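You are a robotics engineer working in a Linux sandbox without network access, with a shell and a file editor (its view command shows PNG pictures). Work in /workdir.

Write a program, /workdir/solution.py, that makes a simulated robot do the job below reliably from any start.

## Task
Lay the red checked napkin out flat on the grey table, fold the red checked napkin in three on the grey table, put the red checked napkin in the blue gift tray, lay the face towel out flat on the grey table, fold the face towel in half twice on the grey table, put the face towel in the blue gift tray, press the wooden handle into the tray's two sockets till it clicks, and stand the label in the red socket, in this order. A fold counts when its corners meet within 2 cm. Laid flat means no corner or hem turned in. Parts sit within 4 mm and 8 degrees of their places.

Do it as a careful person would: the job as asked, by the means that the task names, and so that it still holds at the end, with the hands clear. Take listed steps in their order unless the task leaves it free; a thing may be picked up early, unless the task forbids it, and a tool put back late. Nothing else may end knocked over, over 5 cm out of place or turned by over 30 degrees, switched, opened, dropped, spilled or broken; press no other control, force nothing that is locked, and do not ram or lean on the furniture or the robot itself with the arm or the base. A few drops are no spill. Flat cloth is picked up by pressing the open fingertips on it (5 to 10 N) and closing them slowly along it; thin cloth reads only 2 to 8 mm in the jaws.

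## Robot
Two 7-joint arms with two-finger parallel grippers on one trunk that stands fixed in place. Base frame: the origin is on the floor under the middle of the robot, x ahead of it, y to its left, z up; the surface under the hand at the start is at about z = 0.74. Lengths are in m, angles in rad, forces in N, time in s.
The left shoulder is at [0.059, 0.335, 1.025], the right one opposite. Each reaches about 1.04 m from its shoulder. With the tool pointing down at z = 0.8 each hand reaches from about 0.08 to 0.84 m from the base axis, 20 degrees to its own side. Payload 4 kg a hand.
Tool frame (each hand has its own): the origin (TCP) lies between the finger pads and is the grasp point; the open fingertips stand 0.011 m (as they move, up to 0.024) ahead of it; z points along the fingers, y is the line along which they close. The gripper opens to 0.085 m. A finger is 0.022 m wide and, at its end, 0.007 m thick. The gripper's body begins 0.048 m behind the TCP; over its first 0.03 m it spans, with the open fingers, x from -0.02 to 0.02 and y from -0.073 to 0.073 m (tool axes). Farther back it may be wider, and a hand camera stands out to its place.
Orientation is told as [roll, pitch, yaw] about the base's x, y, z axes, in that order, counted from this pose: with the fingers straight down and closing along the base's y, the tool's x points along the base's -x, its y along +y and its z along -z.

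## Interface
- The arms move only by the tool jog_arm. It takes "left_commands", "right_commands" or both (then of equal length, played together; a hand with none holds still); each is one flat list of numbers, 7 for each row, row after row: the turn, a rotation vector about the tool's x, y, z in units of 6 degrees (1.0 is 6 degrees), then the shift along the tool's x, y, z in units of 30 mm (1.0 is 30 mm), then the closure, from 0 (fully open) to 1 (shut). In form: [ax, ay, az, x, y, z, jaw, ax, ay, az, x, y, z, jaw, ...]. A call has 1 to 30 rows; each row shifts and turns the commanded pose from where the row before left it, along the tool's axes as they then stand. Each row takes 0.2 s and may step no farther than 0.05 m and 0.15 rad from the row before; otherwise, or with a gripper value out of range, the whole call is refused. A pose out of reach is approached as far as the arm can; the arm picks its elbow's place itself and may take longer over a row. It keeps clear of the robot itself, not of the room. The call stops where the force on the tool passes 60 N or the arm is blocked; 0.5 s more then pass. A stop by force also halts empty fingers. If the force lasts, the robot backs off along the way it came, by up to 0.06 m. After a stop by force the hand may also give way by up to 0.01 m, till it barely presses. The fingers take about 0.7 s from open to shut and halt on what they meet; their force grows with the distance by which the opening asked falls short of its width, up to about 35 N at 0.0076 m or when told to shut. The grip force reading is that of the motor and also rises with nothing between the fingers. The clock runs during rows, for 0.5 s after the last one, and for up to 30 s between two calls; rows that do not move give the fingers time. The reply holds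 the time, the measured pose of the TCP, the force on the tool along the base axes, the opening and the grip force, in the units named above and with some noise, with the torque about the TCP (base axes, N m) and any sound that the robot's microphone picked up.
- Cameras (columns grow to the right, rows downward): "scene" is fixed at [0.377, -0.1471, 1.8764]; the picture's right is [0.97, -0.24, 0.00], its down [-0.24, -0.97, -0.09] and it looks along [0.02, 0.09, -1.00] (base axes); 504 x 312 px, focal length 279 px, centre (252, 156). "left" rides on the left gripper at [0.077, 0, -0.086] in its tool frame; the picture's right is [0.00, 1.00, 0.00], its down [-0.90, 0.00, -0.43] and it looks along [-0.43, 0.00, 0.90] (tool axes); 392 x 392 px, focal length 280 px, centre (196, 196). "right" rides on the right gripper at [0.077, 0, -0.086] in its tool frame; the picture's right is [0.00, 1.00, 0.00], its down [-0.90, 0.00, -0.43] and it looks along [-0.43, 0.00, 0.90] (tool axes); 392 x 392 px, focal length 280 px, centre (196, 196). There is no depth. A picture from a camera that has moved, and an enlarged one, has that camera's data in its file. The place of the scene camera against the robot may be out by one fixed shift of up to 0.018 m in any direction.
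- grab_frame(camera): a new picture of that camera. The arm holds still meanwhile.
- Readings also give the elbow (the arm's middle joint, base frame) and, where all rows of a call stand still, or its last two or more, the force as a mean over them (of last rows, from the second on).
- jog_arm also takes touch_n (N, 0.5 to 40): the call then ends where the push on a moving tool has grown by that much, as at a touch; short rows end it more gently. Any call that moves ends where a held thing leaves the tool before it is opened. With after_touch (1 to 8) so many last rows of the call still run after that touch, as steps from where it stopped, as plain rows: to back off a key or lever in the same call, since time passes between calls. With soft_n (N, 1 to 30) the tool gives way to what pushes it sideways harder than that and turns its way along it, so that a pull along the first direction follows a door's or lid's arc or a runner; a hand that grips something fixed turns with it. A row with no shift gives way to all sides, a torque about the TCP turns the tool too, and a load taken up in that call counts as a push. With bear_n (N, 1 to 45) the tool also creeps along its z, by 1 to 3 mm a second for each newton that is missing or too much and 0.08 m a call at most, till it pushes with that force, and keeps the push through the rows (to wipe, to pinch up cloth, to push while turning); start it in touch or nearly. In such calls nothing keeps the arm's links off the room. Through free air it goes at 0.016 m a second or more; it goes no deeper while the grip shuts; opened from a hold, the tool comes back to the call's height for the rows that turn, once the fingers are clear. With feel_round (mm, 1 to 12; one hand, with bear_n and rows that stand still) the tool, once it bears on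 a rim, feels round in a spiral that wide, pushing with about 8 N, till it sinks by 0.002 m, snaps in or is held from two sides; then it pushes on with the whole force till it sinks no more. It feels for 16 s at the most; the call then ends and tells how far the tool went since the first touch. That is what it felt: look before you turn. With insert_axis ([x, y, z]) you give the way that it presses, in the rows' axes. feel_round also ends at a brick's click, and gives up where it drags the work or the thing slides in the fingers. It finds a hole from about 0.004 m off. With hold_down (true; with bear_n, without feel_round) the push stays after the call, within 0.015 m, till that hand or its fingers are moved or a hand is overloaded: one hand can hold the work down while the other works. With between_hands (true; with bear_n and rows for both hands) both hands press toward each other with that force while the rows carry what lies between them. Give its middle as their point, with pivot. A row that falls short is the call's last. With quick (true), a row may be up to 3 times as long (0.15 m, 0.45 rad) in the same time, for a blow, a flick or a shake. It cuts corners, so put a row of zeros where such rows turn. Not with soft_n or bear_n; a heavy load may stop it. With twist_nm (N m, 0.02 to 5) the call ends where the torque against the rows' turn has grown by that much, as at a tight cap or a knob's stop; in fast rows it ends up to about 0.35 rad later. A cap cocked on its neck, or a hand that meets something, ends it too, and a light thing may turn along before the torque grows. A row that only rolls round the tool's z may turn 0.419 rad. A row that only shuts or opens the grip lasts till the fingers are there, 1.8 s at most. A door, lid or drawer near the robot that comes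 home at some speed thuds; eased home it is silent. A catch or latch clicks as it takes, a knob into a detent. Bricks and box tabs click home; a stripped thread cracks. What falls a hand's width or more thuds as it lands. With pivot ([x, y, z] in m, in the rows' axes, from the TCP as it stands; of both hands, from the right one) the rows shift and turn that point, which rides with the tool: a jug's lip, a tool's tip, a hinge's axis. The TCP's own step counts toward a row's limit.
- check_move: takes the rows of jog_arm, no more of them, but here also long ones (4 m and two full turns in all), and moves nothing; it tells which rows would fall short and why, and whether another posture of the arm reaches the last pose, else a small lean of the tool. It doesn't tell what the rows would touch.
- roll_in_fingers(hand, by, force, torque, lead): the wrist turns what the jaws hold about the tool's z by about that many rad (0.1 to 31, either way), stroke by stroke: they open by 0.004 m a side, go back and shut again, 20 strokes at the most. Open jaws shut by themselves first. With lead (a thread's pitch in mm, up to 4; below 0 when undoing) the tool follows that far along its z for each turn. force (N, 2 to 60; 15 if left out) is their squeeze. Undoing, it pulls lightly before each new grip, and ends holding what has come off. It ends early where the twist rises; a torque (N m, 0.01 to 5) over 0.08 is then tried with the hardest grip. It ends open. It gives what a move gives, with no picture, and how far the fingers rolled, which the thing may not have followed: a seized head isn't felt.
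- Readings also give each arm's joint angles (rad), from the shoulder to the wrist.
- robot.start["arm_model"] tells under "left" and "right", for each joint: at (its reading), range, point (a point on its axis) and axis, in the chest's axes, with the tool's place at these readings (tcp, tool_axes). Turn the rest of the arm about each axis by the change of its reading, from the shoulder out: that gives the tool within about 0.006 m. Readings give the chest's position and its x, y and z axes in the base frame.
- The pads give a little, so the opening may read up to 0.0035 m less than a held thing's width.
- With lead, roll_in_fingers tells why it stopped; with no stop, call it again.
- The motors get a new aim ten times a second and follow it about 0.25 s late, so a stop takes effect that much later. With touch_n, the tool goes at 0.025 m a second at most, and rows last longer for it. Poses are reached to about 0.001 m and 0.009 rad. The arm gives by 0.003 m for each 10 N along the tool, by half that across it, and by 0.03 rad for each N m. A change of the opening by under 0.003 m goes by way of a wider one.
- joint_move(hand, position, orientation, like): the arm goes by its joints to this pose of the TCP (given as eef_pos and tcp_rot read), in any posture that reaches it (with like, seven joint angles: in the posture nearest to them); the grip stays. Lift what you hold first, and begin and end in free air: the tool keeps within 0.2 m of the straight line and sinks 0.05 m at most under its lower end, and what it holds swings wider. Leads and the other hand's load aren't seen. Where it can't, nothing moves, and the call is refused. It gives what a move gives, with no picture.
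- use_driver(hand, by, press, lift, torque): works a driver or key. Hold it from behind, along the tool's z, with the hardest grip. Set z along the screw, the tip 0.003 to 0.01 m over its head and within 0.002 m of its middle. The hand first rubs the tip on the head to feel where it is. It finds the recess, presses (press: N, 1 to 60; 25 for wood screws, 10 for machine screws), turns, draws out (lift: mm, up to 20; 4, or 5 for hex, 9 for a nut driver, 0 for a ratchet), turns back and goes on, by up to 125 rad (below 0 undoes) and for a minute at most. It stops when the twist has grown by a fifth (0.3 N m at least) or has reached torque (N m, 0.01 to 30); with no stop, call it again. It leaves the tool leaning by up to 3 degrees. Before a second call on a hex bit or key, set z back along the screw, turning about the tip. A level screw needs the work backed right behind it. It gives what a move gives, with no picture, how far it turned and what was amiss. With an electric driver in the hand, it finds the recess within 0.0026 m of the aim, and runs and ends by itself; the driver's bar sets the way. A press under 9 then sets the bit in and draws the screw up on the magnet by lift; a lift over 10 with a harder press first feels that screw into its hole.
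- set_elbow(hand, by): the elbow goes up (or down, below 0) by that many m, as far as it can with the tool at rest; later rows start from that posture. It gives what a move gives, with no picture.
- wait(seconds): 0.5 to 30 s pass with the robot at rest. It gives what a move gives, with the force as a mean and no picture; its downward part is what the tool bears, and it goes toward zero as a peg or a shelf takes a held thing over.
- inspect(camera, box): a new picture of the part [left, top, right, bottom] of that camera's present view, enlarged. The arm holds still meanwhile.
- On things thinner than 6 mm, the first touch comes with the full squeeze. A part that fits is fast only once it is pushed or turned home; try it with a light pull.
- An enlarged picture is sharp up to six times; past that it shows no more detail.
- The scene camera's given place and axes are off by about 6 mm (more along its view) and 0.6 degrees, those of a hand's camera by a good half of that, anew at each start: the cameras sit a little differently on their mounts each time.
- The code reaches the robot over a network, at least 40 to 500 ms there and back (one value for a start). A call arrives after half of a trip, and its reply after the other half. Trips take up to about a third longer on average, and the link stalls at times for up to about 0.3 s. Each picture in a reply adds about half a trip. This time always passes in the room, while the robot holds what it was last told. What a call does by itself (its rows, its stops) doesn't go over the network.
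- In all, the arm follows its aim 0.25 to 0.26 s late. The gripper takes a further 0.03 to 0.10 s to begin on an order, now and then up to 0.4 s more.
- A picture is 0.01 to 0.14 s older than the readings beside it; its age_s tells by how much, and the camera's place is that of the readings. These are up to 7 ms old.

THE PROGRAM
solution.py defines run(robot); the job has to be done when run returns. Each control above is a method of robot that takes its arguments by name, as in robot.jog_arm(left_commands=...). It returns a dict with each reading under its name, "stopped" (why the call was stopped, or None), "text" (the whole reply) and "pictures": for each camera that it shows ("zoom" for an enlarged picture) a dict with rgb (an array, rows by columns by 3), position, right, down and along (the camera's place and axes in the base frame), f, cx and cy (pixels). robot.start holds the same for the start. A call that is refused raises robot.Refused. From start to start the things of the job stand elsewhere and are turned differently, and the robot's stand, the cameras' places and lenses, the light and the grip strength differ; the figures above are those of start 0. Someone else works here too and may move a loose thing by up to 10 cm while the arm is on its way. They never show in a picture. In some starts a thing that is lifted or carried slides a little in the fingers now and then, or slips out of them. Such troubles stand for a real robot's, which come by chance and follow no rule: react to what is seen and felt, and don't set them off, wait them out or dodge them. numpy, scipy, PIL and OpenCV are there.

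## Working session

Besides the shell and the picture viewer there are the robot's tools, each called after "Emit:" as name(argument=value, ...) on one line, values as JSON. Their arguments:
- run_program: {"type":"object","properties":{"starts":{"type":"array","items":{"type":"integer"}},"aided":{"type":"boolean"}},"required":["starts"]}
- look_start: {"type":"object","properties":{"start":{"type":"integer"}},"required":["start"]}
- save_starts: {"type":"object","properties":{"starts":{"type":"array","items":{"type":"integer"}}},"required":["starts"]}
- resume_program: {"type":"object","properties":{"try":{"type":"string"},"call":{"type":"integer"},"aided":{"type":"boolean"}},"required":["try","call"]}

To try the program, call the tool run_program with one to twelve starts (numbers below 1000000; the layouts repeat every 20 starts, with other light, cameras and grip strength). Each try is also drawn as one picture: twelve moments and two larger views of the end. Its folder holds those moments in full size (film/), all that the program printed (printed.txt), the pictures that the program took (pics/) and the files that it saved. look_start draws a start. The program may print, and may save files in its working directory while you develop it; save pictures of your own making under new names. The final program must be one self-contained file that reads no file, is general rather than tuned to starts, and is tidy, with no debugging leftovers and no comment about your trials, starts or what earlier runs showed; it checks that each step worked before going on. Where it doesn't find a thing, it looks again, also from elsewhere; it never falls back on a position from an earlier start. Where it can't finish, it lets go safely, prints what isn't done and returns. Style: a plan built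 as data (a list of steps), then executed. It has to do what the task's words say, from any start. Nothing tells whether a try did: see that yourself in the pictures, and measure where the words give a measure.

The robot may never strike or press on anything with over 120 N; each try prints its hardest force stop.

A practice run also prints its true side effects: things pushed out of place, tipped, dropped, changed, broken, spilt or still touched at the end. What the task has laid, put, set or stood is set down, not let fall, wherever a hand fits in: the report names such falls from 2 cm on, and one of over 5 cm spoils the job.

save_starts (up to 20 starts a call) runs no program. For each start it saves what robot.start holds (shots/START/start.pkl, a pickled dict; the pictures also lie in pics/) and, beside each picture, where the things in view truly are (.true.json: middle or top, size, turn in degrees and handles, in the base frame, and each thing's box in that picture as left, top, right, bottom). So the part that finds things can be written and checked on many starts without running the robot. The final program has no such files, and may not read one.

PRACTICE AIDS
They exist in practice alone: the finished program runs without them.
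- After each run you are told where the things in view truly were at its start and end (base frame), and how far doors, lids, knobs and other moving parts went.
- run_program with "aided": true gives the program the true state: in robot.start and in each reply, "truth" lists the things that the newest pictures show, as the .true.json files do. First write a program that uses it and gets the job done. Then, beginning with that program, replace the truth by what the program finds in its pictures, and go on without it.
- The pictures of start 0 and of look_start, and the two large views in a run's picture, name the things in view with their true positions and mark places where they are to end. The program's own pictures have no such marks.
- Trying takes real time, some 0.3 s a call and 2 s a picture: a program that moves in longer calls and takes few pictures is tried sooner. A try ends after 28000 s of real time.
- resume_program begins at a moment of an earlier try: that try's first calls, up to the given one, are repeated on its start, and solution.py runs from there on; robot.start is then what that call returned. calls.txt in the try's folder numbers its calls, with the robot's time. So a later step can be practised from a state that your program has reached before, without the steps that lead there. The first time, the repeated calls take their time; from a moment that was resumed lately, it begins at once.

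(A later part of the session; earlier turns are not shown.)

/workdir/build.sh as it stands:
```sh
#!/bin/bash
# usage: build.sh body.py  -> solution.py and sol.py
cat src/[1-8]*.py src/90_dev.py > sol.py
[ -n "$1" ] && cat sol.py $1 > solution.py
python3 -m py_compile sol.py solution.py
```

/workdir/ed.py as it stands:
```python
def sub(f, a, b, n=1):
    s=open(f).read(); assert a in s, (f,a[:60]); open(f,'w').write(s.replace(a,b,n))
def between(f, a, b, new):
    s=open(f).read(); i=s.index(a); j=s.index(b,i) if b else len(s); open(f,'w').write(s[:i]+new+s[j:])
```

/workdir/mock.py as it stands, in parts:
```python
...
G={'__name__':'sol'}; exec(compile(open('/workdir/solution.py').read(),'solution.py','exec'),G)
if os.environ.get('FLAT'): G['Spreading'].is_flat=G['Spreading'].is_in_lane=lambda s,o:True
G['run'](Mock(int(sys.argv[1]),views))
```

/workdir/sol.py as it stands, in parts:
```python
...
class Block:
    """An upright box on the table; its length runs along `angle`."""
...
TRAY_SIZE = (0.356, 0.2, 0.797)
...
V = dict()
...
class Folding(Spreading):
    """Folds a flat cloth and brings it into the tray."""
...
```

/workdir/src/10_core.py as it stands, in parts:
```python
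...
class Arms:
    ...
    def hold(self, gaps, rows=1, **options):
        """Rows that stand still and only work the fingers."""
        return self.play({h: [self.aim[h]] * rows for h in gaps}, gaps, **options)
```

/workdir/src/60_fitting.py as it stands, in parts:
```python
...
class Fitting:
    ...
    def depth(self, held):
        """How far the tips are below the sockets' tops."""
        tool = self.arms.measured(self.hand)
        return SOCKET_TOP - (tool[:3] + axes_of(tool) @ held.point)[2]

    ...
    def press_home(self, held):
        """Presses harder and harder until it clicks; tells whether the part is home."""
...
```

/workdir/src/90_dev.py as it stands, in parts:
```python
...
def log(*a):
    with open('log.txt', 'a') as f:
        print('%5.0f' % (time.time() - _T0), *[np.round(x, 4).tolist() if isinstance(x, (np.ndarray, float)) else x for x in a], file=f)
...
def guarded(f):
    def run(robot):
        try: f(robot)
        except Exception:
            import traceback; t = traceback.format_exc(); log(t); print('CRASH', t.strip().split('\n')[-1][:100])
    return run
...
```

```bash
cd /workdir && python3 - <<'E'
from ed import *
f='src/60_fitting.py'
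between(f,'    def press_home(self','    def is_seen_in','''    def press_home(self, held):
        """Presses harder and harder until it clicks, with a new grip each time to let the part settle; tells whether it is home."""
        arms, hand = self.arms, self.hand
        for count, force in enumerate(self.part.forces):
            if "snap" in arms.reading["text"]:
                break
            if count:
                arms.hold({hand: 0.016})
                arms.hold({hand: 0}, 3)
            arms.hold({hand: 0}, 8, bear_n=force)
            log('pressed', force, self.depth(held), arms.force(hand), [l for l in arms.reading["text"].split("\\n") if 'heard' in l])
        return "snap" in arms.reading["text"] or self.depth(held) > self.part.depth - 0.005

''')
E
cat > body_mock.py <<'E'
def adjusted(W, plan):
    V.update(limit=2000, mat=0.025, record=True)
    T=plan[2].action.__self__; W.lane=-0.125
    T.tray=Block((0.5,-0.415),0,*TRAY_SIZE); T.find_tray=lambda: T.tray
    Folding.check_shape0=Folding.check_shape
    def cs(self,slack=0):
        try: self.check_shape0(slack)
        except StepFailed as e: print(e)
    Folding.check_shape=cs
    import os
    return [s._replace(tries=1) for s in (plan[4:7] if os.environ.get('N') else plan[7:11])]+plan[-1:]
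E
./build.sh body_mock.py; FLAT=1 python3 mock.py 0 runs/017_start0/v006.pkl;  N=1 FLAT=1 python3 mock.py 0 runs/017_start11/v018.pkl; tail -5 /tmp/mock/log.txt | cut -c1-200
cat > body.py <<'E'
def adjusted(W, plan):
    V.update(limit=2000, mat=0.025)
    return plan[:4]+plan[11:]
run=guarded(run)
E
./build.sh body.py
```

```text
    0 #step 0 lay the red checked napkin out flat
    1 area 0.0691 len [0.2675, 0.2647, 0.2586, 0.2589] fault [0.0031, 0.0074, 0.0074, 0.0031] mid [0.446, -0.1184] True
    1 true (99 -159 z5) (83 -253 z39) (-254 67 z4) (-135 64 z4) [[0.465, 0.173, 0.745], [0.479, 0.267, 0.779], [0.362, 0.267, 0.744], [0.366, 0.149, 0.744]] top 0.809
Traceback (most recent call last):
  File "/workdir/mock.py", line 37, in <module>
    G['run'](Mock(int(sys.argv[1]),views))
    ~~~~~~~~^^^^^^^^^^^^^^^^^^^^^^^^^^^^^^
  File "solution.py", line 1846, in run
    if attempt(worker, step):
       ~~~~~~~^^^^^^^^^^^^^^
  File "solution.py", line 1831, in attempt
    step.action()
    ~~~~~~~~~~~^^
  File "solution.py", line 1412, in spread
    flat, share = self.is_flat(outline, np.interp(count, [20, 60], [0, 0.003])), outline.area / self.cloth.side ** 2
                  ~~~~~~~~~~~~^^^^^^^^^^^^^^^^^^^^^^^^^^^^^^^^^^^^^^^^^^^^^^^^^
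TypeError: <lambda>() takes 2 positional arguments but 3 were given
Traceback (most recent call last):
  File "/workdir/mock.py", line 37, in <module>
    G['run'](Mock(int(sys.argv[1]),views))
    ~~~~~~~~^^^^^^^^^^^^^^^^^^^^^^^^^^^^^^
  File "solution.py", line 1846, in run
    if attempt(worker, step):
       ~~~~~~~^^^^^^^^^^^^^^
  File "solution.py", line 1831, in attempt
    step.action()
    ~~~~~~~~~~~^^
  File "solution.py", line 1412, in spread
    flat, share = self.is_flat(outline, np.interp(count, [20, 60], [0, 0.003])), outline.area / self.cloth.side ** 2
                  ~~~~~~~~~~~~^^^^^^^^^^^^^^^^^^^^^^^^^^^^^^^^^^^^^^^^^^^^^^^^^
TypeError: <lambda>() takes 2 positional arguments but 3 were given
```

```bash
cd /workdir && sed -i 's/lambda s,o:True/lambda s,o,*a:True/' mock.py && ./build.sh body_mock.py; FLAT=1 python3 mock.py 0 runs/017_start0/v006.pkl; grep '#' /tmp/mock/log.txt | cut -c1-200;  N=1 FLAT=1 python3 mock.py 0 runs/017_start11/v018.pkl; grep '#' /tmp/mock/log.txt | cut -c1-200; ./build.sh body.py
```

```text
the corners of the face towel do not meet
the corners of the face towel do not meet
the corners of the face towel do not meet
Could not put the face towel in the tray: the face towel hangs over the tray's rim.
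Not done: put the face towel in the tray.
    0 #step 0 lay the face towel out flat
    1 #step 0 fold the face towel in half
    2 #shape (2, 1) [134.0, 134.0, -4.0, -3.0] 4
    2 #top 6
    2 #step 0 fold the face towel in half again
    3 #shape (2, 2) [128.0, 129.0, 130.0, 130.0] 4
    3 #top 8
    3 #stack 9
    3 #step 0 put the face towel in the tray
    4 #shape (2, 2) [121.0, 122.0, 123.0, 123.0] 4
    4 #top 12
    4 #stack 13
    4 #failed the face towel hangs over the tray's rim
    4 #step 0 take the hands clear
the corners of the red checked napkin do not meet
the corners of the red checked napkin do not meet
Could not put the red checked napkin in the tray: the red checked napkin hangs over the tray's rim.
Not done: put the red checked napkin in the tray.
    0 #step 0 lay the red checked napkin out flat
    1 #step 0 fold the red checked napkin in three
    1 # hems [-0.03, -0.03]
    1 #shape (3, 1) [166.0, 167.0, -2.0, 0.0] 8
    1 #top 7
    1 #end 8
    1 #end 9
    1 #step 0 put the red checked napkin in the tray
    2 #shape (3, 1) [165.0, 165.0, -4.0, -2.0] 7
    2 #top 12
    2 #end 13
    3 #end 14
    3 #failed the red checked napkin hangs over the tray's rim
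    3 #step 0 take the hands clear
```

Emit:
run_program(starts=[101,103,104,106,108,109,113,115], aided=true)

```text
start 101: the program ran to its end; ended at 268 s after 153 calls; force stops 0; side effects: none; picture: runs/028_start101/film.png
truly, at the start (base frame, m): red checked napkin middle [0.41, 0.22, 0.767]; grey table top [0.605, -0.1, 0.74], turned -90.0 degrees; blue gift tray top [0.5, -0.415, 0.743], turned -90.0 degrees; face towel middle [0.636, 0.224, 0.761]; label middle [0.631, 0.026, 0.79], turned -80.0 degrees; tray handle middle [0.655, -0.131, 0.819], turned -80.0 degrees; gift tray middle [0.492, -0.415, 0.769], turned -90.0 degrees; trimmings holder middle [0.654, -0.107, 0.752], turned -80.0 degrees; woven table mat middle [0.403, 0.22, 0.741], turned -96.0 degrees; woven table mat middle [0.625, 0.217, 0.741], turned -93.0 degrees
truly, at the end (base frame, m): red checked napkin middle [0.41, 0.22, 0.767]; grey table top [0.605, -0.1, 0.74], turned -90.0 degrees; blue gift tray top [0.5, -0.414, 0.743], turned -90.0 degrees; face towel middle [0.636, 0.224, 0.761]; label middle [0.629, 0.032, 0.79], turned -79.0 degrees; tray handle middle [0.5, -0.414, 0.834], turned -90.0 degrees; gift tray middle [0.492, -0.414, 0.769], turned -90.0 degrees; woven table mat middle [0.403, 0.22, 0.741], turned -96.0 degrees; woven table mat middle [0.625, 0.217, 0.741], turned -93.0 degrees
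Could not press the wooden handle into the tray's sockets: the wooden handle does not go home.
solution.py:1657: RuntimeWarning: Mean of empty slice.
  log('socket', face.sum(), hole.sum(), m.place(np.argwhere(hole).mean(0)), m.place(np.argwhere(hull_of(face)).mean(0)), place)
  ret = um.true_divide(
Could not press the wooden handle into the tray's sockets: the socket for the wooden handle is not to be seen.
Not done: press the wooden handle into the tray's sockets; stand the label in the red socket.

start 103: the program ran to its end; ended at 275 s after 165 calls; force stops 0; side effects: none; picture: runs/028_start103/film.png
truly, at the start (base frame, m): red checked napkin middle [0.412, 0.22, 0.768]; grey table top [0.605, -0.1, 0.74], turned -90.0 degrees; blue gift tray top [0.5, -0.415, 0.743], turned -90.0 degrees; face towel middle [0.638, 0.22, 0.76]; label middle [0.722, 0.054, 0.79], turned -98.0 degrees; tray handle middle [0.698, -0.103, 0.819], turned -98.0 degrees; woven table mat middle [0.396, 0.236, 0.741], turned -95.0 degrees; woven table mat middle [0.624, 0.253, 0.741], turned -88.0 degrees; gift tray middle [0.492, -0.415, 0.769], turned -90.0 degrees; trimmings holder middle [0.704, -0.079, 0.752], turned -98.0 degrees; woven caddy middle [0.84, 0.39, 0.795], turned -86.0 degrees
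truly, at the end (base frame, m): red checked napkin middle [0.412, 0.22, 0.768]; grey table top [0.605, -0.1, 0.74], turned -90.0 degrees; blue gift tray top [0.501, -0.415, 0.743], turned -90.0 degrees; face towel middle [0.638, 0.22, 0.76]; label middle [0.725, 0.052, 0.79], turned -90.0 degrees; tray handle middle [0.501, -0.415, 0.834], turned -90.0 degrees; gift tray middle [0.493, -0.415, 0.769], turned -90.0 degrees; woven table mat middle [0.396, 0.236, 0.741], turned -95.0 degrees; woven table mat middle [0.624, 0.253, 0.741], turned -88.0 degrees
Could not press the wooden handle into the tray's sockets: the wooden handle does not go home.
solution.py:1657: RuntimeWarning: Mean of empty slice.
  log('socket', face.sum(), hole.sum(), m.place(np.argwhere(hole).mean(0)), m.place(np.argwhere(hull_of(face)).mean(0)), place)
  ret = um.true_divide(
Could not press the wooden handle into the tray's sockets: the socket for the wooden handle is not to be seen.
Not done: press the wooden handle into the tray's sockets; stand the label in the red socket.

start 104: the program ran to its end; ended at 277 s after 247 calls; force stops 0; side effects: none; picture: runs/028_start104/film.png
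truly, at the start (base frame, m): red checked napkin middle [0.412, 0.219, 0.768]; grey table top [0.605, -0.1, 0.74], turned -90.0 degrees; blue gift tray top [0.5, -0.415, 0.743], turned -90.0 degrees; face towel middle [0.636, 0.223, 0.76]; label middle [0.588, 0.031, 0.79], turned -76.0 degrees; tray handle middle [0.623, -0.124, 0.819], turned -76.0 degrees; woven table mat middle [0.398, 0.238, 0.741], turned -82.0 degrees; gift tray middle [0.492, -0.415, 0.769], turned -90.0 degrees; woven table mat middle [0.648, 0.201, 0.741], turned -81.0 degrees; trimmings holder middle [0.62, -0.1, 0.752], turned -76.0 degrees
truly, at the end (base frame, m): red checked napkin middle [0.412, 0.219, 0.768]; grey table top [0.605, -0.1, 0.74], turned -90.0 degrees; blue gift tray top [0.5, -0.415, 0.743], turned -90.0 degrees; face towel middle [0.636, 0.223, 0.76]; label middle [0.588, 0.031, 0.79], turned -76.0 degrees; tray handle middle [0.623, -0.124, 0.819], turned -76.0 degrees; gift tray middle [0.492, -0.415, 0.769], turned -90.0 degrees; woven table mat middle [0.398, 0.238, 0.741], turned -82.0 degrees; woven table mat middle [0.648, 0.201, 0.741], turned -81.0 degrees
Could not survey the table: the gift tray is nowhere to be seen.
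Could not survey the table: the gift tray is nowhere to be seen.
CRASH TypeError: unsupported operand type(s) for -: 'float' and 'NoneType'

start 106: the program ran to its end; ended at 328 s after 185 calls; force stops 0; side effects: none; picture: runs/028_start106/film.png
truly, at the start (base frame, m): red checked napkin middle [0.411, 0.219, 0.767]; grey table top [0.605, -0.1, 0.74], turned -90.0 degrees; blue gift tray top [0.5, -0.415, 0.743], turned -90.0 degrees; face towel middle [0.637, 0.22, 0.759]; label middle [0.555, 0.065, 0.79], turned -82.0 degrees; tray handle middle [0.575, -0.092, 0.819], turned -82.0 degrees; woven table mat middle [0.396, 0.118, 0.741], turned -82.0 degrees; trimmings holder middle [0.575, -0.068, 0.752], turned -82.0 degrees; gift tray middle [0.492, -0.415, 0.769], turned -90.0 degrees; woven table mat middle [0.654, 0.216, 0.741], turned -93.0 degrees
truly, at the end (base frame, m): red checked napkin middle [0.411, 0.219, 0.767]; grey table top [0.605, -0.1, 0.74], turned -90.0 degrees; blue gift tray top [0.502, -0.415, 0.743], turned -90.0 degrees; face towel middle [0.637, 0.22, 0.759]; label middle [0.552, 0.069, 0.79], turned -80.0 degrees; tray handle middle [0.502, -0.415, 0.834], turned -90.0 degrees; gift tray middle [0.494, -0.415, 0.769], turned -90.0 degrees; woven table mat middle [0.396, 0.118, 0.741], turned -82.0 degrees
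Could not press the wooden handle into the tray's sockets: the wooden handle does not go home.
solution.py:1657: RuntimeWarning: Mean of empty slice.
  log('socket', face.sum(), hole.sum(), m.place(np.argwhere(hole).mean(0)), m.place(np.argwhere(hull_of(face)).mean(0)), place)
  ret = um.true_divide(
Could not press the wooden handle into the tray's sockets: the socket for the wooden handle is not to be seen.
Not done: press the wooden handle into the tray's sockets; stand the label in the red socket.

start 108: the program ran to its end; ended at 272 s after 156 calls; force stops 0; side effects: none; picture: runs/028_start108/film.png
truly, at the start (base frame, m): red checked napkin middle [0.41, 0.219, 0.767]; grey table top [0.605, -0.1, 0.74], turned -90.0 degrees; blue gift tray top [0.5, -0.415, 0.743], turned -90.0 degrees; face towel middle [0.633, 0.223, 0.759]; label middle [0.602, 0.057, 0.79], turned -70.0 degrees; tray handle middle [0.654, -0.093, 0.819], turned -70.0 degrees; trimmings holder middle [0.649, -0.069, 0.752], turned -70.0 degrees; woven table mat middle [0.401, 0.2, 0.741], turned -88.0 degrees; gift tray middle [0.492, -0.415, 0.769], turned -90.0 degrees; woven table mat middle [0.661, 0.234, 0.741], turned -92.0 degrees
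truly, at the end (base frame, m): red checked napkin middle [0.41, 0.219, 0.767]; grey table top [0.605, -0.1, 0.74], turned -90.0 degrees; blue gift tray top [0.501, -0.411, 0.743], turned -90.0 degrees; face towel middle [0.633, 0.223, 0.759]; label middle [0.597, 0.061, 0.79], turned -64.0 degrees; tray handle middle [0.501, -0.411, 0.834], turned -90.0 degrees; gift tray middle [0.493, -0.411, 0.769], turned -90.0 degrees; woven table mat middle [0.401, 0.2, 0.741], turned -88.0 degrees; woven table mat middle [0.661, 0.234, 0.741], turned -92.0 degrees
Could not press the wooden handle into the tray's sockets: the wooden handle does not go home.
solution.py:1657: RuntimeWarning: Mean of empty slice.
  log('socket', face.sum(), hole.sum(), m.place(np.argwhere(hole).mean(0)), m.place(np.argwhere(hull_of(face)).mean(0)), place)
  ret = um.true_divide(
Could not press the wooden handle into the tray's sockets: the socket for the wooden handle is not to be seen.
Not done: press the wooden handle into the tray's sockets; stand the label in the red socket.

start 109: the program ran to its end; ended at 276 s after 155 calls; force stops 0; side effects: none; picture: runs/028_start109/film.png
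truly, at the start (base frame, m): red checked napkin middle [0.409, 0.225, 0.765]; grey table top [0.605, -0.1, 0.74], turned -90.0 degrees; blue gift tray top [0.5, -0.415, 0.743], turned -90.0 degrees; face towel middle [0.636, 0.224, 0.762]; label middle [0.52, 0.059, 0.79], turned -75.0 degrees; tray handle middle [0.559, -0.095, 0.819], turned -75.0 degrees; woven table mat middle [0.403, 0.247, 0.741], turned -97.0 degrees; woven table mat middle [0.633, 0.237, 0.741], turned -92.0 degrees; gift tray middle [0.492, -0.415, 0.769], turned -90.0 degrees; trimmings holder middle [0.556, -0.071, 0.752], turned -75.0 degrees
truly, at the end (base frame, m): red checked napkin middle [0.409, 0.225, 0.765]; grey table top [0.605, -0.1, 0.74], turned -90.0 degrees; blue gift tray top [0.5, -0.415, 0.743], turned -90.0 degrees; face towel middle [0.636, 0.224, 0.762]; label middle [0.515, 0.064, 0.79], turned -75.0 degrees; tray handle middle [0.5, -0.415, 0.834], turned -90.0 degrees; gift tray middle [0.492, -0.415, 0.769], turned -90.0 degrees; woven table mat middle [0.403, 0.247, 0.741], turned -97.0 degrees; woven table mat middle [0.633, 0.237, 0.741], turned -92.0 degrees
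Could not press the wooden handle into the tray's sockets: the wooden handle does not go home.
solution.py:1657: RuntimeWarning: Mean of empty slice.
  log('socket', face.sum(), hole.sum(), m.place(np.argwhere(hole).mean(0)), m.place(np.argwhere(hull_of(face)).mean(0)), place)
  ret = um.true_divide(
Could not press the wooden handle into the tray's sockets: the socket for the wooden handle is not to be seen.
Not done: press the wooden handle into the tray's sockets; stand the label in the red socket.

start 113: the program ran to its end; ended at 312 s after 174 calls; force stops 0; side effects: none; picture: runs/028_start113/film.png
truly, at the start (base frame, m): red checked napkin middle [0.414, 0.22, 0.769]; grey table top [0.605, -0.1, 0.74], turned -90.0 degrees; blue gift tray top [0.5, -0.415, 0.743], turned -90.0 degrees; face towel middle [0.635, 0.224, 0.761]; label middle [0.607, 0.05, 0.79], turned -109.0 degrees; tray handle middle [0.553, -0.099, 0.819], turned -109.0 degrees; woven table mat middle [0.393, 0.195, 0.741], turned -89.0 degrees; woven table mat middle [0.62, 0.202, 0.741], turned -85.0 degrees; gift tray middle [0.492, -0.415, 0.769], turned -90.0 degrees; trimmings holder middle [0.564, -0.078, 0.752], turned -109.0 degrees; woven caddy middle [0.84, 0.39, 0.795], turned -86.0 degrees
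truly, at the end (base frame, m): red checked napkin middle [0.414, 0.22, 0.769]; grey table top [0.605, -0.1, 0.74], turned -90.0 degrees; blue gift tray top [0.502, -0.413, 0.743], turned -90.0 degrees; face towel middle [0.635, 0.224, 0.761]; label middle [0.317, -0.413, 0.813], turned -91.0 degrees; tray handle middle [0.502, -0.413, 0.834], turned -90.0 degrees; gift tray middle [0.494, -0.413, 0.769], turned -90.0 degrees; woven table mat middle [0.393, 0.195, 0.741], turned -89.0 degrees; woven table mat middle [0.62, 0.202, 0.741], turned -85.0 degrees

start 115: the program ran to its end; ended at 367 s after 176 calls; force stops 0; side effects: none; picture: runs/028_start115/film.png
truly, at the start (base frame, m): red checked napkin middle [0.41, 0.221, 0.769]; grey table top [0.605, -0.1, 0.74], turned -90.0 degrees; blue gift tray top [0.5, -0.415, 0.743], turned -90.0 degrees; face towel middle [0.635, 0.224, 0.762]; label middle [0.74, 0.037, 0.79], turned -107.0 degrees; tray handle middle [0.691, -0.114, 0.819], turned -107.0 degrees; woven table mat middle [0.386, 0.228, 0.741], turned -92.0 degrees; woven table mat middle [0.634, 0.209, 0.741], turned -108.0 degrees; gift tray middle [0.492, -0.415, 0.769], turned -90.0 degrees; trimmings holder middle [0.701, -0.092, 0.752], turned -107.0 degrees
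truly, at the end (base frame, m): red checked napkin middle [0.41, 0.221, 0.769]; grey table top [0.605, -0.1, 0.74], turned -90.0 degrees; blue gift tray top [0.499, -0.414, 0.743], turned -90.0 degrees; face towel middle [0.635, 0.224, 0.762]; label middle [0.315, -0.413, 0.814], turned -90.0 degrees; tray handle middle [0.499, -0.414, 0.834], turned -90.0 degrees; gift tray middle [0.491, -0.414, 0.769], turned -90.0 degrees; woven table mat middle [0.386, 0.228, 0.741], turned -92.0 degrees; woven table mat middle [0.634, 0.209, 0.741], turned -108.0 degrees
```

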